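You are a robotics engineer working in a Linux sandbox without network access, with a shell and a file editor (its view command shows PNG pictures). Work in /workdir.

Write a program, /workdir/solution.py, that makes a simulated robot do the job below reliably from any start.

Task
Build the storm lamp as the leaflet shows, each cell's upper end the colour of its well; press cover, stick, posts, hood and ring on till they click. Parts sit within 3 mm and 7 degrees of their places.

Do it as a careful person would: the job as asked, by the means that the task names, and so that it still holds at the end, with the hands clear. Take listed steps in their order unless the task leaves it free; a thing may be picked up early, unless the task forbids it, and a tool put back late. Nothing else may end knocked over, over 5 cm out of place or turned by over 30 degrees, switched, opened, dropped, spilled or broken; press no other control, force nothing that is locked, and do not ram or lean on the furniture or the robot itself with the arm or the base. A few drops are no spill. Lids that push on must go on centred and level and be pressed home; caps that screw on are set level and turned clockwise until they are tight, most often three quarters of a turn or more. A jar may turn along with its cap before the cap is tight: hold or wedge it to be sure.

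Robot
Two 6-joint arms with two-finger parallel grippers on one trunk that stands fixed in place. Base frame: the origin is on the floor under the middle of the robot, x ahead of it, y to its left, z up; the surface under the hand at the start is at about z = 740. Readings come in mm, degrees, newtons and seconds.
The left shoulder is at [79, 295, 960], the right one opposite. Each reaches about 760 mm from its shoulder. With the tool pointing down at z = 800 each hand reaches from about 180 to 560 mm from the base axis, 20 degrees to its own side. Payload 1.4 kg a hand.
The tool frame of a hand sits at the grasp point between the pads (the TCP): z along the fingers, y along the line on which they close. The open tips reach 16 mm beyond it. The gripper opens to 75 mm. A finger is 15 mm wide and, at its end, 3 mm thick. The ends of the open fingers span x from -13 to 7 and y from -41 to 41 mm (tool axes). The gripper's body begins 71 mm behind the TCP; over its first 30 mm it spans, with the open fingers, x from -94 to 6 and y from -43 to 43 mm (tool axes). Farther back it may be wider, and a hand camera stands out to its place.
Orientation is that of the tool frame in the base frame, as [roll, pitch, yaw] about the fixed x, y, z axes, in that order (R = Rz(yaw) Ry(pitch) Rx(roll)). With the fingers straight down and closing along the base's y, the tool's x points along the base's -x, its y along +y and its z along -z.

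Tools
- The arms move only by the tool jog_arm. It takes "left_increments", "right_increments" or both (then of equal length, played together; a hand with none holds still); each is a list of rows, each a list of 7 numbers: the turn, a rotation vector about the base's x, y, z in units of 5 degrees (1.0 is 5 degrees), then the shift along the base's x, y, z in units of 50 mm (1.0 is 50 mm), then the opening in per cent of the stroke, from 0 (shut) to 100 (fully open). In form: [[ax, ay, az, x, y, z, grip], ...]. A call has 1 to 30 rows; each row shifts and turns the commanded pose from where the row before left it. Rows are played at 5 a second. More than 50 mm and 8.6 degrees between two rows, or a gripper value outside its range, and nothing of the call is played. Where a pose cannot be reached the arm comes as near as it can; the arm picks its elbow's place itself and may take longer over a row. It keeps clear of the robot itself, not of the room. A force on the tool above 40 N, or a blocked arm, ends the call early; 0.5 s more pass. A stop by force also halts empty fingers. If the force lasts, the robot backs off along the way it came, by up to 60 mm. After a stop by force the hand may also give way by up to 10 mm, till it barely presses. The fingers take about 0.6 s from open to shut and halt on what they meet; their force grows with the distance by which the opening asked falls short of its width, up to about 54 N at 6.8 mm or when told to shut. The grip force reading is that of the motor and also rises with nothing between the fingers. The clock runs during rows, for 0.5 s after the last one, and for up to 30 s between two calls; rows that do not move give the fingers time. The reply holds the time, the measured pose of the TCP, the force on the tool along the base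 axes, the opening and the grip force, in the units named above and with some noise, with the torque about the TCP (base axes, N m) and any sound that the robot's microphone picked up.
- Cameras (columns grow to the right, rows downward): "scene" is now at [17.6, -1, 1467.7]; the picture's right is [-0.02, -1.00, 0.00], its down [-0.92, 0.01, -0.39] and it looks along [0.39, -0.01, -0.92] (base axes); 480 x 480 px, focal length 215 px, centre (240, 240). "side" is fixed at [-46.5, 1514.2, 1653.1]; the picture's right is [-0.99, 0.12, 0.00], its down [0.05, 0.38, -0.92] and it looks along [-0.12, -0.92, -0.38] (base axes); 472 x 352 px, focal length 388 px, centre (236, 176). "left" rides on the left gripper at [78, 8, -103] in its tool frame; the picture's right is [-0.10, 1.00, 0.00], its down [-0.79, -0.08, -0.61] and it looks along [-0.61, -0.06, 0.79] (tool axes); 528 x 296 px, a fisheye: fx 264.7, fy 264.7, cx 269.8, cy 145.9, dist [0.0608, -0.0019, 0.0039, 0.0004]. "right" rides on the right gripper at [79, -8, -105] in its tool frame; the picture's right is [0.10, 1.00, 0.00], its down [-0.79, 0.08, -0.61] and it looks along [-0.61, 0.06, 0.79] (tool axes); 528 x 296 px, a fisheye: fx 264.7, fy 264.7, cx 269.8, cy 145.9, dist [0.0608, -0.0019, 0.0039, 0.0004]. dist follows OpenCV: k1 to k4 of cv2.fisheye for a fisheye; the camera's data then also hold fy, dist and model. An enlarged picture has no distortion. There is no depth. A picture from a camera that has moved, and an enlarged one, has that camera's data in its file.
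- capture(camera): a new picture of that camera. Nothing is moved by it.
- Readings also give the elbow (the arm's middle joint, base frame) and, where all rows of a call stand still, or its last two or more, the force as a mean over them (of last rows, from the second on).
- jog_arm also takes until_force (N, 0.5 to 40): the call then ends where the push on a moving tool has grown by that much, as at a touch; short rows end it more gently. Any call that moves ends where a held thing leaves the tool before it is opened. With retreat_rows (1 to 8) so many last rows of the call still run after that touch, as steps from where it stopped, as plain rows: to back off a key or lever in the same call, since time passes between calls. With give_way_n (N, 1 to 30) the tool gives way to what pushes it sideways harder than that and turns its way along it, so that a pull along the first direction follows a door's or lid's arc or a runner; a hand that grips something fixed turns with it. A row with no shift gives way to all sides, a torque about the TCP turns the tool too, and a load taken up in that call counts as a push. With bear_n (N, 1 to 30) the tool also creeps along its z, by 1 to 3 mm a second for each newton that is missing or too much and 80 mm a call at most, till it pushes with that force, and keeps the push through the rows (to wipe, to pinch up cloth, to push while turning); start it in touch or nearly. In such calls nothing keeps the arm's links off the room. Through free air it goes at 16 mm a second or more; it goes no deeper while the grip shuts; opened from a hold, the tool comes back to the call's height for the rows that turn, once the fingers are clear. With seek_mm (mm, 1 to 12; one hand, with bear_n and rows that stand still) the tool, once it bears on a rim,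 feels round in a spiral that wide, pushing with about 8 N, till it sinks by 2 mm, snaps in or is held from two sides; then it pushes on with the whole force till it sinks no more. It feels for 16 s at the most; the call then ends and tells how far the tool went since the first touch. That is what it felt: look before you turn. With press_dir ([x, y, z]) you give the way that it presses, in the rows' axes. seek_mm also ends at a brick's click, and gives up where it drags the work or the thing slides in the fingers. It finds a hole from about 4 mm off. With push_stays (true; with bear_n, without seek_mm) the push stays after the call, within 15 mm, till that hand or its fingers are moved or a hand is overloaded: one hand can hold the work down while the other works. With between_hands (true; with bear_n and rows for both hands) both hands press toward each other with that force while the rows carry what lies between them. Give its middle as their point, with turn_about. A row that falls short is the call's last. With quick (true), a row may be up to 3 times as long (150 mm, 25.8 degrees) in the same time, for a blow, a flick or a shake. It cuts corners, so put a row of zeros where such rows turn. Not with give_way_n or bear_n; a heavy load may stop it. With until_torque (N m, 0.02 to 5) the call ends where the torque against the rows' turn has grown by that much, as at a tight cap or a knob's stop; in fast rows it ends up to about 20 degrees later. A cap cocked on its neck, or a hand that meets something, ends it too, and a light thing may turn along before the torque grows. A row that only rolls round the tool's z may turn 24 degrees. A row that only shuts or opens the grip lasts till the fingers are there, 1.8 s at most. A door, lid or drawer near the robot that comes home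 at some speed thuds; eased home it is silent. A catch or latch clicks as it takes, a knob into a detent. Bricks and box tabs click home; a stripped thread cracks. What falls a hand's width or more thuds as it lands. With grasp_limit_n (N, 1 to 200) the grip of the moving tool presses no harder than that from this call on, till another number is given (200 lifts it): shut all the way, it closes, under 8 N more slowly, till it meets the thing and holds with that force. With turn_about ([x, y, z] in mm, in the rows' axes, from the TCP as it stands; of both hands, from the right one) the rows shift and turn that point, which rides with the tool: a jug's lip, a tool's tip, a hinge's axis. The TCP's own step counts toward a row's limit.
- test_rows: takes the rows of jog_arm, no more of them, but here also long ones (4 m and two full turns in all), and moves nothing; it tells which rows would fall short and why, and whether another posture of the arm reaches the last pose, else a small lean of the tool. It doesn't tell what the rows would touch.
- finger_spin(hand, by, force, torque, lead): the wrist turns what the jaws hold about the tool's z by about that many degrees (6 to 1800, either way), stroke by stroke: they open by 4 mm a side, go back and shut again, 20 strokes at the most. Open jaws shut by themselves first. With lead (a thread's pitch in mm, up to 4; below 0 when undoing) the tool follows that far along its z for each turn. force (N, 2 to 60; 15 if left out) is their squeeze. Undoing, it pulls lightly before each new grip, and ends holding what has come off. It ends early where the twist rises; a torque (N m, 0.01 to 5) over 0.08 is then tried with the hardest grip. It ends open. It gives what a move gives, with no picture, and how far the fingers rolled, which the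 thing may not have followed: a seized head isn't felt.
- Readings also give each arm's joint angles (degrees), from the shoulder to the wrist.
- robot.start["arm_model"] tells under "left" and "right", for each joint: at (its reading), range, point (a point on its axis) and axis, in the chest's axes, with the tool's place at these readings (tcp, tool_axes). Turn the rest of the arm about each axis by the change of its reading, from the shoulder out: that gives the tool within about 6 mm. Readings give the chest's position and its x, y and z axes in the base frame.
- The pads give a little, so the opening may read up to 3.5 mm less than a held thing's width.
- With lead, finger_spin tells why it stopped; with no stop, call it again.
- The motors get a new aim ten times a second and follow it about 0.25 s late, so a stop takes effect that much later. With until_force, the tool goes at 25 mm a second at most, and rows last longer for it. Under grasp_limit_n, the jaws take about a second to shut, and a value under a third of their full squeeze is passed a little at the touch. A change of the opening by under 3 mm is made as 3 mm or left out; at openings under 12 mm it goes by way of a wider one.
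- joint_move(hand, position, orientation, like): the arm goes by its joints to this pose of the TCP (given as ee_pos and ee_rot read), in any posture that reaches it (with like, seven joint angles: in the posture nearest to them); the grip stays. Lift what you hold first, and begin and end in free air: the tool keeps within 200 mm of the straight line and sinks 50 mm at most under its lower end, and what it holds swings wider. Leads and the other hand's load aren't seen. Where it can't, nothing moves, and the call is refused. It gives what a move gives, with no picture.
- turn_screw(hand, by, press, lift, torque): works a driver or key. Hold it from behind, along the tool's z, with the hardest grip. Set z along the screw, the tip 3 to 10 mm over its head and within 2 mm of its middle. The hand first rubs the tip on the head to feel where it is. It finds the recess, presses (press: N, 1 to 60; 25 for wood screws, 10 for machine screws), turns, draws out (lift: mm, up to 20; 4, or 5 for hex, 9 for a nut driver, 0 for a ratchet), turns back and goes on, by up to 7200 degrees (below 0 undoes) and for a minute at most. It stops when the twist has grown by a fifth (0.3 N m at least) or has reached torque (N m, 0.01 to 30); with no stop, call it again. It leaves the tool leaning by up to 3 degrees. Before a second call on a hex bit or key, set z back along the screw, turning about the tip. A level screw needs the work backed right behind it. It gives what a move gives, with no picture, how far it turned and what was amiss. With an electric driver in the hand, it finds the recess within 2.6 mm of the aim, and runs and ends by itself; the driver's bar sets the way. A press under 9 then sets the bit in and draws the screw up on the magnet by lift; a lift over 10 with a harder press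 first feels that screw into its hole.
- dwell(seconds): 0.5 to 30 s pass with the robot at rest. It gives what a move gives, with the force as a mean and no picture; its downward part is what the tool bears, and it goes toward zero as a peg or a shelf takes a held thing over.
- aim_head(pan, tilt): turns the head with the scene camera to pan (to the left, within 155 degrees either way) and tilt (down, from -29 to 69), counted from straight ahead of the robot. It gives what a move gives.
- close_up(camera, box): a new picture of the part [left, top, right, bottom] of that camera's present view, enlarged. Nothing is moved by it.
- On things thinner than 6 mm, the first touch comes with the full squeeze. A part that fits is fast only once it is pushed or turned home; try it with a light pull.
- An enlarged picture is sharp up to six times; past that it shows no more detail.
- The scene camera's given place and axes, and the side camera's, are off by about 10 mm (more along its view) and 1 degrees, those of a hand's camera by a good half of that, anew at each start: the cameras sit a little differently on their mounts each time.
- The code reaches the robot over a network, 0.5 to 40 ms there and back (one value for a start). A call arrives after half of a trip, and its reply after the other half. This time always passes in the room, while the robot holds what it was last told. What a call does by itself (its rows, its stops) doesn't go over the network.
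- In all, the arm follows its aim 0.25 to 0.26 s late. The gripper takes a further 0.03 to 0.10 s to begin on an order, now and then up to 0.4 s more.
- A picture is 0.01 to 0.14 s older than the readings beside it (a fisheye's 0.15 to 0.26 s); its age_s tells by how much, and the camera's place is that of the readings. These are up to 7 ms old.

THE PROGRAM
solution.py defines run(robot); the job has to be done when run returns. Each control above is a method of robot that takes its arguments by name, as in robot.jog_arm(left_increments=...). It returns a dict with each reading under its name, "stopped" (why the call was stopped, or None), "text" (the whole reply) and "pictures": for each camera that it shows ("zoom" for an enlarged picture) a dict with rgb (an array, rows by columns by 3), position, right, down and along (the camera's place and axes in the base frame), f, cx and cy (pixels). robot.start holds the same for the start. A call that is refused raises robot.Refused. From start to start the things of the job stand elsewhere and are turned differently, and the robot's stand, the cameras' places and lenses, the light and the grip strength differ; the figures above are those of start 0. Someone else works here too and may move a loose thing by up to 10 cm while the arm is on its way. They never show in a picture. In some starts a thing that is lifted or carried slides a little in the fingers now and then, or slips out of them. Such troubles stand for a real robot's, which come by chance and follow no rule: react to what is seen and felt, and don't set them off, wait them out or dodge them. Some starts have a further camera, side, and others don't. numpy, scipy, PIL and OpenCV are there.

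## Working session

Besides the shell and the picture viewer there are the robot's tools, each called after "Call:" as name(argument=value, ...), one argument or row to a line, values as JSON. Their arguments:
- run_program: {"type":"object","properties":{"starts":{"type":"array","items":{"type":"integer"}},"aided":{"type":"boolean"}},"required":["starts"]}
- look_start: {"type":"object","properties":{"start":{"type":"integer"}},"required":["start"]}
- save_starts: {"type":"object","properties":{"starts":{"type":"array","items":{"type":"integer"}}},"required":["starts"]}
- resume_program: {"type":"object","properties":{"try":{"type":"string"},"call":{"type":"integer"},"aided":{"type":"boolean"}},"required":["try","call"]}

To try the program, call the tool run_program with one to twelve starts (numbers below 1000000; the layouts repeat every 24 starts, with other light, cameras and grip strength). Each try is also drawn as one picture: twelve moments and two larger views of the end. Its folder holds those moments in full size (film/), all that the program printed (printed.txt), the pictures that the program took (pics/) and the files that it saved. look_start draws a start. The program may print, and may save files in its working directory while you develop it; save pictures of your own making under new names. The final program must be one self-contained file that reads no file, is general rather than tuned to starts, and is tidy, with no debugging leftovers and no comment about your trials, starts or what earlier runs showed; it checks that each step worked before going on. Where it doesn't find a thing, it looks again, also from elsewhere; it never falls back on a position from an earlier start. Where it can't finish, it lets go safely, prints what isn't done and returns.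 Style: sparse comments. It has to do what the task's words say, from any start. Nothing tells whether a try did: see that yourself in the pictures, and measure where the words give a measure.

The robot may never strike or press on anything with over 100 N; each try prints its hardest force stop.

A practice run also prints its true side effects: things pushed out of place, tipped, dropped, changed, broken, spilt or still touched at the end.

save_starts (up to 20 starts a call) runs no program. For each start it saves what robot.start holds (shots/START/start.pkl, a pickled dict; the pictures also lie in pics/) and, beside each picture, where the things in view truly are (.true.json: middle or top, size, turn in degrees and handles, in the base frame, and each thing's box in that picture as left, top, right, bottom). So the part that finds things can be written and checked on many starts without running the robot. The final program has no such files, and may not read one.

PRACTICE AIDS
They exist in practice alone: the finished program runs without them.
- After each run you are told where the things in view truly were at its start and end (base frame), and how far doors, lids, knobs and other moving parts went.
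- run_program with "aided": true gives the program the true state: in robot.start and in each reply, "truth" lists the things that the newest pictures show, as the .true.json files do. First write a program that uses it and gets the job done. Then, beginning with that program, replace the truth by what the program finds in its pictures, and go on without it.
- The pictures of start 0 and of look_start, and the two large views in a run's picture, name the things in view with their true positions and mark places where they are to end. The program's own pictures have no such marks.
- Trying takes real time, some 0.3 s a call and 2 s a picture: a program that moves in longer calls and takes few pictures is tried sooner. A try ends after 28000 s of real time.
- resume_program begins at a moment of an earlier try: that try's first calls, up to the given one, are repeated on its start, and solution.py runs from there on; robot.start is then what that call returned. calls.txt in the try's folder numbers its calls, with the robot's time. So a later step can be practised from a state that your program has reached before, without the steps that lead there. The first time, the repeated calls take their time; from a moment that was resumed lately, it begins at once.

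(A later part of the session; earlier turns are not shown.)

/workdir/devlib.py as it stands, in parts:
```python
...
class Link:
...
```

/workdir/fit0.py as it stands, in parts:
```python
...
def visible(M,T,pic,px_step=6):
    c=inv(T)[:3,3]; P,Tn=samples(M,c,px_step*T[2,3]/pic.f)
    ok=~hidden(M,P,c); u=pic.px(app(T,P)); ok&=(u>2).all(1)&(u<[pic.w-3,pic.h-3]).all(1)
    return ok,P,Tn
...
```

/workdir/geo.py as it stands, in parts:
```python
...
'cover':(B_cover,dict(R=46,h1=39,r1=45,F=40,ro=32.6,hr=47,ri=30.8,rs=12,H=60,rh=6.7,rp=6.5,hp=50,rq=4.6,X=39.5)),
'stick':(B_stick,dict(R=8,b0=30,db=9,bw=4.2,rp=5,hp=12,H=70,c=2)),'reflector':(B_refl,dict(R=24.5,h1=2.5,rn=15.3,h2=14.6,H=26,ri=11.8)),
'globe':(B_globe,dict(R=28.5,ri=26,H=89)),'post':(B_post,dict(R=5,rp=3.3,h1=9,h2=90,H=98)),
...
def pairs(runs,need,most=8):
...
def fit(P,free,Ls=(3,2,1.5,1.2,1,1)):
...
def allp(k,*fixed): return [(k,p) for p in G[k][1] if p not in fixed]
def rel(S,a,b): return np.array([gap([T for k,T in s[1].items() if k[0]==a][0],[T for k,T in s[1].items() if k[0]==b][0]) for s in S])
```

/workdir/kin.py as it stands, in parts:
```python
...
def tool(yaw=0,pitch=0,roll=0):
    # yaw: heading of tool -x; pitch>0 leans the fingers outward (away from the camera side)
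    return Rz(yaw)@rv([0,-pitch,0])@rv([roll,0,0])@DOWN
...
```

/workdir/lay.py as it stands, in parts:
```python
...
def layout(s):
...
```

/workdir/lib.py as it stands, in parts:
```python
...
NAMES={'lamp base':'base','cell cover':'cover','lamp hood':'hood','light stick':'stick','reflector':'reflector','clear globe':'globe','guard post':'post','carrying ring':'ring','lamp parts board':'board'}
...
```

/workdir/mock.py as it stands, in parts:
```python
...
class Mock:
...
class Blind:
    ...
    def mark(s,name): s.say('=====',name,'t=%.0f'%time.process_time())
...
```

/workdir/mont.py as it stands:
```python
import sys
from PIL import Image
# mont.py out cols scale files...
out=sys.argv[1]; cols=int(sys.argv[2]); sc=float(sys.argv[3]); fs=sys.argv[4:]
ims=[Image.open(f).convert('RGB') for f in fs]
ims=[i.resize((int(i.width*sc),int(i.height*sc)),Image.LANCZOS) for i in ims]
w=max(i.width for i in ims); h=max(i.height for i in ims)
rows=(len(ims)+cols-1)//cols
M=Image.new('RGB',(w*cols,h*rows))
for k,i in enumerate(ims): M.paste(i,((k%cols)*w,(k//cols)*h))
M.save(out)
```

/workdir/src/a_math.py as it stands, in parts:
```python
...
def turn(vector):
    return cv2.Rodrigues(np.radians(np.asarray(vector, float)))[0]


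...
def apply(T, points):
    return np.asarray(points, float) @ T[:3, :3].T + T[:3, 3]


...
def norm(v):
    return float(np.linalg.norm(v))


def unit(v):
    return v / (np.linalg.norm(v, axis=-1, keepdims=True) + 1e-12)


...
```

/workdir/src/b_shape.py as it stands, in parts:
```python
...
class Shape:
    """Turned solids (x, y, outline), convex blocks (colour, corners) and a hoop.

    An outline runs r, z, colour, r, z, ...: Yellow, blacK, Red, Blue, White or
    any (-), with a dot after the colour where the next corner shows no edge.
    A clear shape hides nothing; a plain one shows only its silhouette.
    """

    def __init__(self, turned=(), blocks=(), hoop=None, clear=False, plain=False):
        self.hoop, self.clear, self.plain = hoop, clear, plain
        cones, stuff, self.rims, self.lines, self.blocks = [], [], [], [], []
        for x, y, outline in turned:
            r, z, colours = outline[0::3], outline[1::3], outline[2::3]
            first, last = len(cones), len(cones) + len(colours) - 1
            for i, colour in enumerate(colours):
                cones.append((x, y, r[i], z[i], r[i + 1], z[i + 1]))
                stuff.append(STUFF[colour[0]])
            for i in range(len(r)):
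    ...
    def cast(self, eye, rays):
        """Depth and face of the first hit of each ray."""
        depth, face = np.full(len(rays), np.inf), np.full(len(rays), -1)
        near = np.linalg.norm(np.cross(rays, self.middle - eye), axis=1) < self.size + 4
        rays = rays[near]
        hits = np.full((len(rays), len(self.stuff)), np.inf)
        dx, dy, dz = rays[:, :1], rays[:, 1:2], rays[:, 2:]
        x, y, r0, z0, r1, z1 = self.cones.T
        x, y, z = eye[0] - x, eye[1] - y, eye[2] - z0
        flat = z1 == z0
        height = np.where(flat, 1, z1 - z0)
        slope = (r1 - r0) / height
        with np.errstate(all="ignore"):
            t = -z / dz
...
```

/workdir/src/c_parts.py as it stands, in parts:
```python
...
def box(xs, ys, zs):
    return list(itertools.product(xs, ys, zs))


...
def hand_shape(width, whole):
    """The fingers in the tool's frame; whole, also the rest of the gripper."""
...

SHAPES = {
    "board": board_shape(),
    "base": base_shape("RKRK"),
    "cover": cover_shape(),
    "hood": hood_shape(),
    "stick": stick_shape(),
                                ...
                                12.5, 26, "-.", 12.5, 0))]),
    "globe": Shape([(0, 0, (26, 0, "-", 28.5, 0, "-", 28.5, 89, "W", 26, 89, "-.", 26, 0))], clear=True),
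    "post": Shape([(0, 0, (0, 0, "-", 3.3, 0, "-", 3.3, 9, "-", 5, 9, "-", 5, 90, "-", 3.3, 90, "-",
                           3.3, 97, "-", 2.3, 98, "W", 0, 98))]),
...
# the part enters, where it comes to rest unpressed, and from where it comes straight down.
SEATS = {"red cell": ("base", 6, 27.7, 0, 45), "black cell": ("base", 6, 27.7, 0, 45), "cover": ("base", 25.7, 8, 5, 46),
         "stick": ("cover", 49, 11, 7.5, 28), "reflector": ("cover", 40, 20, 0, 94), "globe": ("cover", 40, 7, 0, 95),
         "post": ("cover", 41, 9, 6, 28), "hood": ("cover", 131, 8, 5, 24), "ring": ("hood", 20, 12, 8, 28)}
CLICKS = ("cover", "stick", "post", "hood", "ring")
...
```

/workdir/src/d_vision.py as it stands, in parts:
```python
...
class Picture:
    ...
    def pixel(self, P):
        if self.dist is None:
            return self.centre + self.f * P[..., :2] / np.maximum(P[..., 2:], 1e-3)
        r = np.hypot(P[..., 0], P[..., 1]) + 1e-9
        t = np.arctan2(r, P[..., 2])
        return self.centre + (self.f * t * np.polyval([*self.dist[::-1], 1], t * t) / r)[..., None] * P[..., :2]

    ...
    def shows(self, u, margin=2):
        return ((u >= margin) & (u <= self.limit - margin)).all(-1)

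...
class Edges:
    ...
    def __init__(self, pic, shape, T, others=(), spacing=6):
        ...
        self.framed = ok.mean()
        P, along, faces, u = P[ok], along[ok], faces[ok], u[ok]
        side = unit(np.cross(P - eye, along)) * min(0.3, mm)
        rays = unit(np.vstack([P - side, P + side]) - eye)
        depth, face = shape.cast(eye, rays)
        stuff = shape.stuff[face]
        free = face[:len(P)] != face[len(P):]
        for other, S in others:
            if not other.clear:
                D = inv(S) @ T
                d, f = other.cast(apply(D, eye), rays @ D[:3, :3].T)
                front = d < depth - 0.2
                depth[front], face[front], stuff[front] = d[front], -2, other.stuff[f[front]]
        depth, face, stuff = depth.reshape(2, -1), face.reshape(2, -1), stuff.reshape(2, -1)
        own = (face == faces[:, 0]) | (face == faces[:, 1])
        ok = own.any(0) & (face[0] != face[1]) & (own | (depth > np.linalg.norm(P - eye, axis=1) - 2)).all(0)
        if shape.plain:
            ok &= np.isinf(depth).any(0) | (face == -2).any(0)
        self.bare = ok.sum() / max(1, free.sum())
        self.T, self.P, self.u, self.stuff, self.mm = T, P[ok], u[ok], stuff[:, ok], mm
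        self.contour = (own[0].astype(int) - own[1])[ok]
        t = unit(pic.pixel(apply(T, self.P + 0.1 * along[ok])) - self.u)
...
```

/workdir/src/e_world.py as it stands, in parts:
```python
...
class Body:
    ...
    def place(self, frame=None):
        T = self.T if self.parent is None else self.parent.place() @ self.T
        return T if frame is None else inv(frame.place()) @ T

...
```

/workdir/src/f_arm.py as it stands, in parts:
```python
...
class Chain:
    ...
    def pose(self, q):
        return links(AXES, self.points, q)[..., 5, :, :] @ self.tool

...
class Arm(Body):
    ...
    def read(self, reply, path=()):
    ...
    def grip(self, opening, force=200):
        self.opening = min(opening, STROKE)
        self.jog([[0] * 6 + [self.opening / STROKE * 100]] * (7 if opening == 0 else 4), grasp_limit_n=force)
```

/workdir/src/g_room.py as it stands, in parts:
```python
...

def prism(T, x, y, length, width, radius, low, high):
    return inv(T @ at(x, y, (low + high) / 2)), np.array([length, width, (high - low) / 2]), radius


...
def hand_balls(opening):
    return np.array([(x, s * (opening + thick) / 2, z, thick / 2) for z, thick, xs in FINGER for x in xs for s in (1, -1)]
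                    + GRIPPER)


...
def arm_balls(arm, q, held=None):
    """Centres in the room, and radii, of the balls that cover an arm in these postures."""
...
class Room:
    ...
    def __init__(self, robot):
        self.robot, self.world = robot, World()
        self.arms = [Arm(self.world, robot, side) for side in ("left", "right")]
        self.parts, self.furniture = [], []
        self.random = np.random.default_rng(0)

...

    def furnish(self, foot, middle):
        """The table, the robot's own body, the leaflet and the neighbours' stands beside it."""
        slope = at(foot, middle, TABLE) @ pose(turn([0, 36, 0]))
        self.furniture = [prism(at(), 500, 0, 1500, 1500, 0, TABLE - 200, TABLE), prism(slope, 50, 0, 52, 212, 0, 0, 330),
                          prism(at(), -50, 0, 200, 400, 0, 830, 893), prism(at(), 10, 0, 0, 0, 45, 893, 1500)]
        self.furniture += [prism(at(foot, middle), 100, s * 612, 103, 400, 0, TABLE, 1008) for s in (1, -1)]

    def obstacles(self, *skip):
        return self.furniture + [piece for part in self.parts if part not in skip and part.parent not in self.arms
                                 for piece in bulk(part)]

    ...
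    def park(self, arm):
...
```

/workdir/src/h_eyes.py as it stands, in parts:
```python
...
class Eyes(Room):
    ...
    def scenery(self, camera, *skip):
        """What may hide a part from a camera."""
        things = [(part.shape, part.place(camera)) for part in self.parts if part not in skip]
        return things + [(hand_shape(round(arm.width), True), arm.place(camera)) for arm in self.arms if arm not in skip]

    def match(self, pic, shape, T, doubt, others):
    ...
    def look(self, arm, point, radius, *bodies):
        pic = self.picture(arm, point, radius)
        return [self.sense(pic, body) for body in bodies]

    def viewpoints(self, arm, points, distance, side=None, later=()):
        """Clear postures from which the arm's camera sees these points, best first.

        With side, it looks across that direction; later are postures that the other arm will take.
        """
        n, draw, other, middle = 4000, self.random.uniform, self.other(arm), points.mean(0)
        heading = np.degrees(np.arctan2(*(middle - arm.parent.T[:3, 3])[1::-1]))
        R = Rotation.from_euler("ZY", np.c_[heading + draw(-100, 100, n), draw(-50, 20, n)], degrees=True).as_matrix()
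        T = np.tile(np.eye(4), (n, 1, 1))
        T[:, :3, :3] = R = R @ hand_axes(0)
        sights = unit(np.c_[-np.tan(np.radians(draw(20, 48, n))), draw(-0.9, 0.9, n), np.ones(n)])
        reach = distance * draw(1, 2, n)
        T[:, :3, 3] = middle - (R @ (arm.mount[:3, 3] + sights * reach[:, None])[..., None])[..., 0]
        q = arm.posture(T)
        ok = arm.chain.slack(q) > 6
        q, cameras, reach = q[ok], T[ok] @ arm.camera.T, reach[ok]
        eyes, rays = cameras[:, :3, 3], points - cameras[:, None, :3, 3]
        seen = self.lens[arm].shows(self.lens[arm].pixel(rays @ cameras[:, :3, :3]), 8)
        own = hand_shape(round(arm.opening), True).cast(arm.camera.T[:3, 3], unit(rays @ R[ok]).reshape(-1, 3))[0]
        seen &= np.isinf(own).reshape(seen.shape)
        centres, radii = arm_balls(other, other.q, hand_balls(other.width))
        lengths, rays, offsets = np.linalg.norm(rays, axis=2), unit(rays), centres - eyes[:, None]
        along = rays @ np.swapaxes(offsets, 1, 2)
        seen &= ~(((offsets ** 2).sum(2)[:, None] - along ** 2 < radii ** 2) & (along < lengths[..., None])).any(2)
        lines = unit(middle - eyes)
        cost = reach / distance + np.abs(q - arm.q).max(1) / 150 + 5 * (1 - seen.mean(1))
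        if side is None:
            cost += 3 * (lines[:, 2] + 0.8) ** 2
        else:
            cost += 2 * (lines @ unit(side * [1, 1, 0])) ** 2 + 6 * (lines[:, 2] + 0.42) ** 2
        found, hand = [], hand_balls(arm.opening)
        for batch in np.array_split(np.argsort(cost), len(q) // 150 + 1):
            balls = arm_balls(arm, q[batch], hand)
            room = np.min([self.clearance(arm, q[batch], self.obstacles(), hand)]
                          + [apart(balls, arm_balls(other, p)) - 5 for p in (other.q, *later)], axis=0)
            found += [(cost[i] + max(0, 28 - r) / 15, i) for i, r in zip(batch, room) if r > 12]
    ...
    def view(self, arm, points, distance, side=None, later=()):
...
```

View /workdir/pics/a.png

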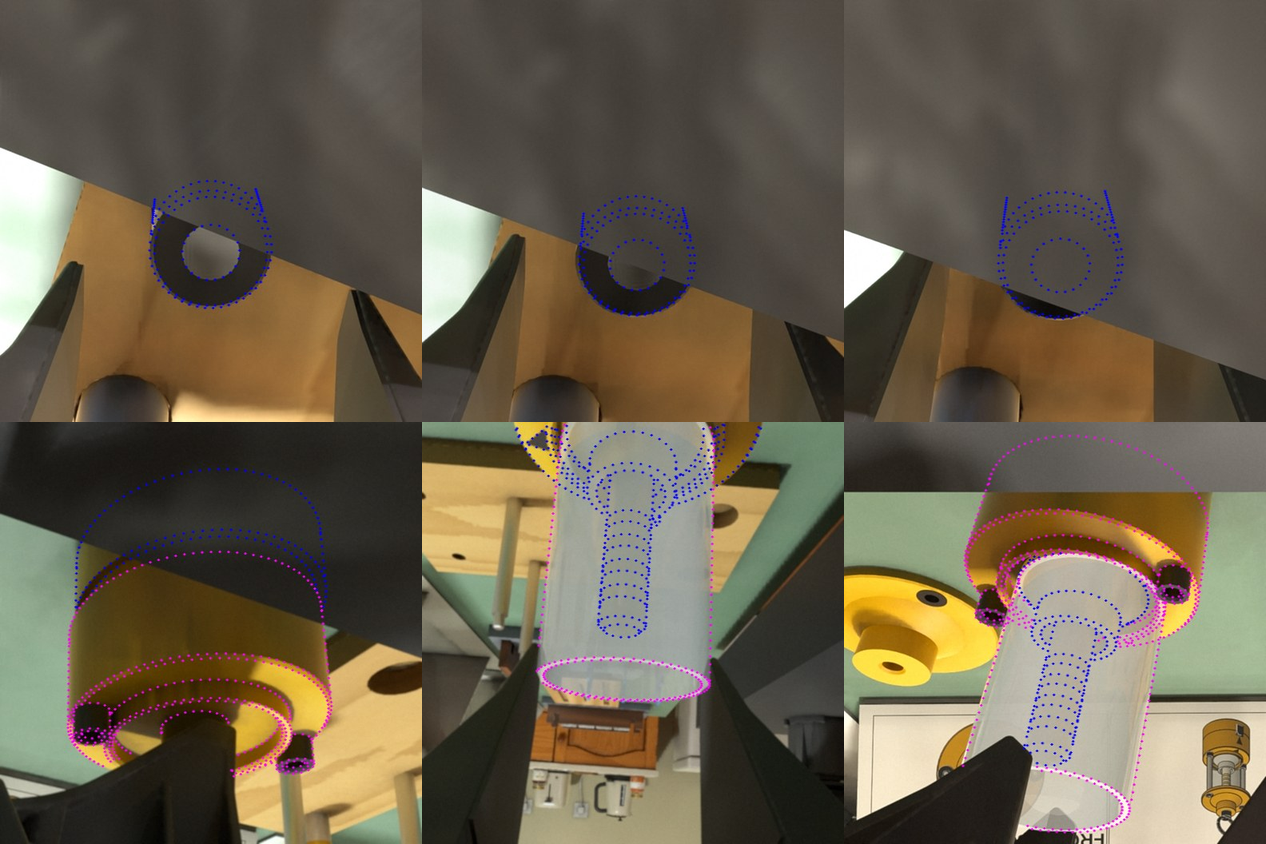

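```bash
cd /workdir; sed -i 's/R=24.5,h1=2.5,rn=15.3,h2=14.6,H=26,ri=11.8/R=25.4,h1=3,rn=15.9,h2=14,H=26,ri=12.5/' geo.py; cat > g8.py <<'E'
from geo import *
SHAPES['globe'].clear=False
R=['024_start0']
S=fit(pairs(R,['cover','globe'],8),allp('globe')); print(rel(S,'cover','globe'))
S=fit(pairs(R,['cover','post'],8),allp('post'))
S=fit(pairs(R,['cover','hood'],6),allp('hood')); print(rel(S,'cover','hood'))
E
timeout 550 python g8.py; grep -n "^ *\(4[2-5][0-9]\) .*\(off\|globe\|cover\)" runs/024_start0/log.txt | cut -c1-110 | tail -42
```

```text
globe R=29.08 ri=26.47 H=87.33
pairs 8 score 0.366
[[   0.81    2.6    53.42   -0.34    0.34 -150.7 ]
 [   4.45    0.22   48.99    0.89   -0.47 -149.81]
 [  -0.06    0.79   42.1    -0.24    0.29 -150.24]
 [   0.18    0.63   41.88    0.11    0.37 -150.21]
 [   0.15    0.55   41.88    0.05    0.64 -150.5 ]
 [   0.16    0.53   41.85    0.11    0.58 -150.51]
 [   1.26    0.9    42.15    0.37    0.26 -150.86]
 [   2.09    0.98   41.01    2.54   -0.01 -150.62]]
post R=4.90 rp=3.37 h1=8.93 h2=89.05 H=97.96
pairs 8 score 0.305
hood R=48.14 h1=4.88 r1=47.28 F=5.99 rc=31.04 rk=19.02 hc=15.93 H=31.83 rh=6.50 ro=7.45 ri=3.57 X=39.71
pairs 6 score 0.386
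[[  -2.31    2.28  153.63    0.41   -0.01  179.96]
 [  -0.62    1.52  143.68   -0.     -0.21  179.61]
 [   1.42   -0.42  143.73    0.5    -0.46 -179.74]
 [   0.21   -0.24  139.66   -0.34   -0.12 -179.92]
 [   0.09   -0.23  130.46    0.31   -0.28  179.85]
 [   0.17   -0.23  130.54    0.19   -0.19  179.94]]
539:    422 r globe score 0.43 n 359 sur 0 [-0.9  0.7 -0.9  0.   0.2 -0.1]
542:    425 r globe score 0.40 n 266 sur 0 [-0.5  0.5 -0.2  0.1  0.1  0. ]
543:    426 l cover score 0.39 n 434 sur 1 [-1.6 -1.3 -0.1 -0.2  0.1 -0.2]
546:    426 l globe score 0.34 n 104 sur 4 [-1.7  1.1 -1.  -0.3 -0.1  0.1]
547:426   off [-2.4 -0.5 92.5 -0.4  0.3 -0.3] [0.  0.6 0.1]
548:    429 r cover score 0.10 n 85 sur 0 [-1.1 -0.3 -0.1 -0.1  0.1 -0.2]
551:    429 r globe score 0.41 n 311 sur 0 [ 0.3 -0.2  0.2  0.  -0.   0. ]
552:    430 l cover score 0.37 n 601 sur 3 [ 0.1 -0.5 -1.  -0.2 -0.  -0. ]
555:    430 l globe score 0.43 n 234 sur 14 [-3.1  0.8  0.2  0.2 -0.2  0.1]
556:430   off [-2.5 -1.4 38.1 -0.   0.  -0.1] [-2.3 -1.4 -1.5]
557:    435 r cover score 0.17 n 260 sur 3 [ 1.2 -1.1 -0.  -0.6  0.2  0.3]
560:    435 r globe score 0.46 n 347 sur 1 [ 1.1 -1.   0.7 -0.2 -0.1 -0. ]
561:    436 l cover score 0.32 n 735 sur 1 [-0.3 -0.7 -0.9 -0.1  0.  -0.2]
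564:    436 l globe score 0.49 n 273 sur 14 [-2.1  0.7  1.   0.5 -0.2  0. ]
565:436   off [-1.9 -1.6 10.7 -0.2 -0.2 -0.1] [-1.1 -1.2 -1.2]
566:    442 r cover score 0.16 n 267 sur 5 [ 1.6  0.4 -0.9 -0.2  0.3  0.2]
569:    442 r globe score 0.46 n 348 sur 2 [ 1.1 -1.1  1.  -0.2  0.  -0. ]
570:    443 l cover score 0.33 n 739 sur 1 [-0.9 -0.8 -0.6 -0.   0.  -0.3]
573:    443 l globe score 0.48 n 269 sur 10 [-1.1  0.2  1.7  0.4 -0.1  0. ]
574:443   off [ 0.4  0.1 10.8  0.3 -1.   0.4] [ 0.4 -0.7 -1.2]
575:    446 r cover score 0.17 n 262 sur 3 [ 0.9 -0.8 -0.5 -0.3  0.2 -0. ]
578:    446 r globe score 0.47 n 348 sur 2 [ 1.1 -1.2  0.9 -0.2  0.  -0. ]
579:    447 l cover score 0.33 n 740 sur 1 [-0.8 -0.7 -1.   0.  -0.  -0.3]
582:    447 l globe score 0.49 n 270 sur 7 [-1.4  0.3  1.2  0.4 -0.1  0. ]
583:447   off [-0.4 -0.4 11.1  0.1 -0.7 -0.1] [ 0.8  0.5 -1.1]
584:    450 r cover score 0.16 n 260 sur 1 [ 0.8 -0.2 -0.7 -0.2  0.2 -0. ]
587:    450 r globe score 0.46 n 348 sur 2 [ 1.2 -1.2  1.1 -0.1  0.  -0. ]
588:    451 l cover score 0.33 n 744 sur 1 [-0.7 -0.9 -1.1  0.  -0.  -0.3]
591:    451 l globe score 0.48 n 270 sur 8 [-1.2  0.4  1.1  0.4 -0.1  0. ]
592:451   off [-0.6 -0.3 11.2  0.1 -0.7 -0.1] [ 0.1 -0.8 -0.3]
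593:    457 r cover score 0.18 n 261 sur 2 [ 1.   0.4 -1.5 -0.1  0.3 -0.1]
596:    457 r globe score 0.45 n 351 sur 2 [ 1.3 -1.3  1.2 -0.2 -0.  -0. ]
597:    458 l cover score 0.31 n 770 sur 1 [-1.  -1.4 -1.3  0.  -0.  -0.2]
600:    458 l globe score 0.47 n 275 sur 7 [-1.2  0.6  1.   0.3  0.   0. ]
601:458   off [-3.9  2.2  6.2  0.6  0.5  0.3] [ 0.3 -1.8  3. ]
```

```bash
cd /workdir
python mont.py pics/a.png 4 0.7 $(for s in 1 3 5 6 9 10 13 14 17 19 22 23; do echo shots/$s/pics/000_right.png; done) $(for s in 1 5 9 13 14 17 22 23; do echo shots/$s/pics/000_left.png; done); python - <<'E'
from lay import *
for s in range(24):
    L=layout(s); lf=[t['centre'][:2] for t in L if t['name']=='storm lamp leaflet']; b=[t['centre'][:2] for t in L if 'parts board' in t['name']][0]
    far=max(t['centre'][0]+(t['size'][0]/2 if 'board' not in t['name'] else 130) for t in L if t['name'] in NAMES or t['name']=='lamp cell')
    near=min(t['centre'][0]-(t['size'][0]/2 if 'board' not in t['name'] else 130) for t in L if t['name'] in NAMES or t['name']=='lamp cell')
    print(s,lf,np.round(b),round(near),round(far),end=' | ')
E
```

```text
0 [] [315. 160.] 175 446 | 1 [[574.0, 2.0]] [321. 139.] 172 451 | 2 [[574.0, 2.0]] [322. 166.] 184 452 | 3 [] [365.  60.] 223 495 | 4 [[574.0, 2.0]] [326. 130.] 165 456 | 5 [] [465. 100.] 326 614 | 6 [] [365.  60.] 227 495 | 7 [[624.0, -48.0]] [335.  92.] 205 488 | 8 [] [365. 110.] 235 497 | 9 [[574.0, 2.0]] [283. 157.] 153 448 | 10 [] [365.  60.] 217 502 | 11 [[624.0, -48.0]] [365. 110.] 220 495 | 12 [[624.0, -48.0]] [375. 131.] 224 506 | 13 [] [415.  60.] 285 550 | 14 [] [437. 129.] 307 605 | 15 [[624.0, -48.0]] [338.  98.] 208 500 | 16 [] [365.  60.] 220 495 | 17 [] [465. 110.] 328 595 | 18 [[574.0, 2.0]] [315. 160.] 185 452 | 19 [] [406. 107.] 272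 536 | 20 [] [365. 110.] 235 509 | 21 [[574.0, 2.0]] [315. 160.] 185 445 | 22 [] [315. 160.] 178 445 | 23 [] [476.  95.] 322 606 | 
```

View /workdir/pics/a.png

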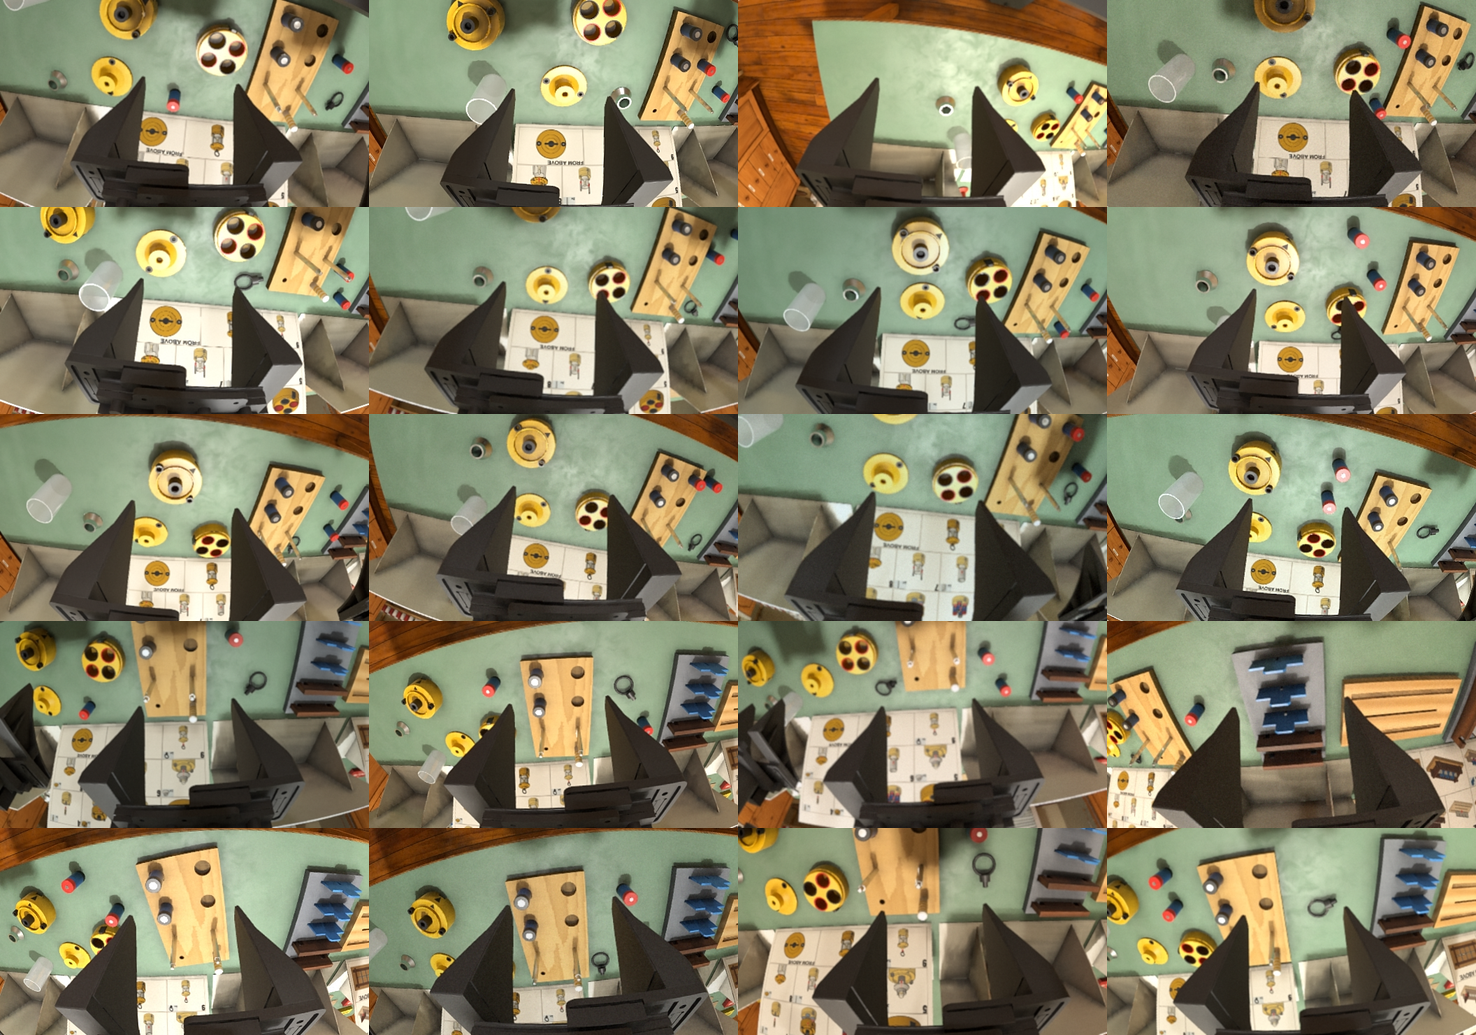

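```bash
cd /workdir; cat > ed.py <<'E'
def sub(f,a,b,n=1):
    f='/workdir/src/'+f if '/' not in f else f
    s=open(f).read(); assert s.count(a)==n,(f,a,s.count(a)); open(f,'w').write(s.replace(a,b))
def cut(f,a,b,new):
    f='/workdir/src/'+f
    s=open(f).read(); i=s.index(a); j=s.index(b,i) if b else len(s); open(f,'w').write(s[:i]+new+s[j:])
E
python - <<'E'
from ed import *
sub('b_shape.py','    A clear shape hides nothing; a plain one shows only its silhouette.','    A plain shape shows only its silhouette.')
sub('b_shape.py','hoop=None, clear=False, plain=False):\n        self.hoop, self.clear, self.plain = hoop, clear, plain','hoop=None, plain=False):\n        self.hoop, self.plain = hoop, plain')
sub('d_vision.py','''            if not other.clear:
                D = inv(S) @ T
                d, f = other.cast(apply(D, eye), rays @ D[:3, :3].T)
                front = d < depth - 0.2
                depth[front], face[front], stuff[front] = d[front], -2, other.stuff[f[front]]
''','''            D = inv(S) @ T
            d, f = other.cast(apply(D, eye), rays @ D[:3, :3].T)
            front = d < depth - 0.2
            depth[front], face[front], stuff[front] = d[front], -2, other.stuff[f[front]]
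''')
sub('b_shape.py','''        rays = rays[near]
''','''        if not near.any():
            return depth, face
        rays = rays[near]
''')
sub('c_parts.py','''(26, 0, "-", 28.5, 0, "-", 28.5, 89, "W", 26, 89, "-.", 26, 0))], clear=True)''','''(26.5, 1, "-", 28.9, 1, "-", 28.9, 88.6, "W", 26.5, 88.6, "-.", 26.5, 1))])''')
sub('c_parts.py','''3.3, 9, "-", 5, 9, "-", 5, 90, "-", 3.3, 90, "-",''','''3.3, 9, "-", 5, 9, "-", 5, 89, "-", 3.3, 89, "-",''')
sub('c_parts.py','"cover": ("base", 25.7, 8, 5, 46)','"cover": ("base", 25.7, 8, 2.5, 46)')
sub('c_parts.py','"globe": ("cover", 40, 7, 0, 95)','"globe": ("cover", 40.5, 6.5, 0, 95)')
sub('c_parts.py','"post": ("cover", 41, 9, 6, 28), "hood": ("cover", 131, 8, 5, 24)','"post": ("cover", 41, 9, 4, 28), "hood": ("cover", 130.3, 8.7, 4.5, 24)')
sub('c_parts.py','SHAPES = {\n','SHAPES = {\n    "robot": Shape([], [("-", box((-250, 153), (-400, 400), (830, 895)))]),\n')
sub('g_room.py','''def prism(''','''def hidden_by_robot(eyes, points):
    """Whether the robot's plate is in the line from each eye to each point."""
    return eyes[..., 0] + (points - eyes)[..., 0] * np.clip((895 - eyes[..., 2]) / (points - eyes)[..., 2], 0, 1) < 160


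def prism(''')
cut('g_room.py','    def furnish(','    def obstacles(','''    def furnish(self):
        """The table and the robot; the leaflet and its neighbours behind the parts; whatever is beside them."""
        self.furniture = [prism(at(), 500, 0, 1500, 1500, 0, TABLE - 200, TABLE), prism(at(), -50, 0, 200, 400, 0, 830, 893),
                          prism(at(), 10, 0, 0, 0, 45, 893, 1500)]
        if self.area is None:
            self.furniture += [prism(at(), 500, 0, 1500, 1500, 0, TABLE, TABLE + 140),
                               prism(at(), 650, 0, 200, 1500, 0, TABLE, 1020)]
            return
        (_, right), (far, left) = self.area.min(0), self.area.max(0)
        foot = at(far + 18, self.get("board")[0].place()[1, 3] - 155, TABLE)
        self.furniture += [prism(foot @ pose(turn([0, 36, 0])), 50, 0, 52, 250, 0, 0, 330)]
        self.furniture += [prism(foot, 100, y, 100, 400, 0, 0, 268) for y in (585, -585)]
        self.furniture += [prism(at(z=TABLE), 400, y, 400, 200, 0, 0, 85) for y in (left + 235, right - 235)]

    def get(self, *kinds):
        return [part for part in self.parts if part.kind in kinds]

''')
sub('g_room.py','''        self.parts, self.furniture = [], []
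''','''        self.parts, self.area = [], None
        self.furnish()
''')
sub('h_eyes.py','''for part in self.parts if part not in skip]
''','''for part in self.parts if part not in skip]
        things.append((SHAPES["robot"], inv(camera.place())))
''')
sub('h_eyes.py','''    def viewpoints(self''','''    def visible(self, arm, T, points):
        """What share of the points the arm's camera sees from each pose of the tool."""
        other, cameras = self.other(arm), T @ arm.camera.T
        eyes, rays = cameras[:, None, :3, 3], points - cameras[:, None, :3, 3]
        seen = self.lens[arm].shows(self.lens[arm].pixel(rays @ cameras[:, :3, :3]), 8) & ~hidden_by_robot(eyes, points)
        own = hand_shape(round(arm.opening), True).cast(arm.camera.T[:3, 3], unit(rays @ T[:, :3, :3]).reshape(-1, 3))[0]
        seen &= np.isinf(own).reshape(seen.shape)
        centres, radii = arm_balls(other, other.q, hand_balls(other.width))
        lengths, offsets = np.linalg.norm(rays, axis=2), centres - eyes
        along = unit(rays) @ np.swapaxes(offsets, 1, 2)
        seen &= ~(((offsets ** 2).sum(2)[:, None] - along ** 2 < radii ** 2) & (along < lengths[..., None])).any(2)
        return seen.mean(1)

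    def viewpoints(self''')
cut('h_eyes.py','        q, cameras, reach = q[ok]','        if side is None:','''        q, T, reach = q[ok], T[ok], reach[ok]
        lines = unit(middle - (T @ arm.camera.T)[:, :3, 3])
        cost = reach / distance + np.abs(q - arm.q).max(1) / 150 + 5 * (1 - self.visible(arm, T, points))
''')
sub('h_eyes.py','(lines[:, 2] + 0.8) ** 2','(lines[:, 2] + 0.87) ** 2')
E
cat > dev2.py <<'E'
from devlib import *
class J(Dev,Hands): pass
def patch(s): return np.array([[s[0]+x,s[1]+y,TABLE+20] for x in(-80,0,80) for y in(-80,0,80)])
def collect(robot):
    j=J(Link(robot)); out=[]
    for a in j.arms:
        a.grip(40); j.look(a,apply(a.place(),[0,0,-10]),65,a)
    left=[(x,y) for y in(-120,40,200,-280,360,-440) for x in(390,230,550)]
    while left:
        arm=j.arms[int(left[0][1]<0)]; o=j.other(arm)
        if abs(o.place()[1,3])<250 and abs(left[0][1])<250: j.park(o)
        ok=j.view(arm,patch(left[0]),300); eye=arm.camera.place()[:3,3]
        here=[s for s in left if s==left[0] or j.visible(arm,arm.place()[None],patch(s))[0]>.85 and norm(eye[:2]-s)<eye[2]-TABLE]
        j.say('at',arm.side,ok,eye,here,[round(j.visible(arm,arm.place()[None],patch(s))[0],1) for s in here])
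        pics=[]
        for s in here:
            pic=j.picture(arm,[*s,TABLE+20],150)
            pics.append((s,dict(png=cv2.imencode('.png',pic.rgb)[1],f=pic.f,dist=pic.dist,cx=pic.centre[0]+.5,cy=pic.centre[1]+.5,right=pic.read[:3,0],down=pic.read[:3,1],along=pic.read[:3,2],position=pic.read[:3,3])))
        out.append((arm.side,[(a.q.copy(),a.width) for a in j.arms],pics))
        if len(out)==1: j.mark('first')
        left=[s for s in left if s not in here]
    pickle.dump(out,open('survey.pkl','wb')); print(len(out),'views')
E
cat > solution.py <<'E'
import sys; sys.path.insert(0,'/workdir')
from dev2 import *
def run(robot): collect(robot)
E
cat > t5.py <<'E'
from mock import *
import dev2
class M(Blind,dev2.J):
    def say(s,*w):
        if w[0]=='at': print(*map(fmt,w))
    def picture(s,arm,*a): return s.lens[arm]
dev2.J=M
dev2.collect(Mock(int(sys.argv[1])))
E
python t5.py 1
```

```text
at right True [ 223.2  -29.1 1048.9] [(390, -120), (390, -280)] [np.float64(1.0), np.float64(0.9)]
at right True [ 275.8 -192.6 1067.5] [(230, -120), (550, -120), (390, 40)] [np.float64(1.0), np.float64(0.9), np.float64(0.9)]
at left True [ 228.5  231.7 1065.1] [(230, 40), (390, 200), (390, 360)] [np.float64(1.0), np.float64(0.9), np.float64(1.0)]
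at left True [ 284.9  145.3 1055.8] [(550, 40)] [np.float64(1.0)]
at left True [ 234.7  393.9 1053.5] [(230, 200)] [np.float64(1.0)]
at left True [ 383.   291.7 1105.3] [(550, 200)] [np.float64(1.0)]
at right True [ 188.   -96.6 1071.7] [(230, -280)] [np.float64(1.0)]
at right True [ 340.2 -187.6 1077.7] [(550, -280)] [np.float64(1.0)]
at left True [ 247.4  540.5 1051.7] [(230, 360)] [np.float64(1.0)]
at left True [ 341.6  433.6 1082.2] [(550, 360)] [np.float64(1.0)]
at right True [ 351.3 -260.2 1010.1] [(390, -440), (230, -440), (550, -440)] [np.float64(1.0), np.float64(1.0), np.float64(1.0)]
11 views
```

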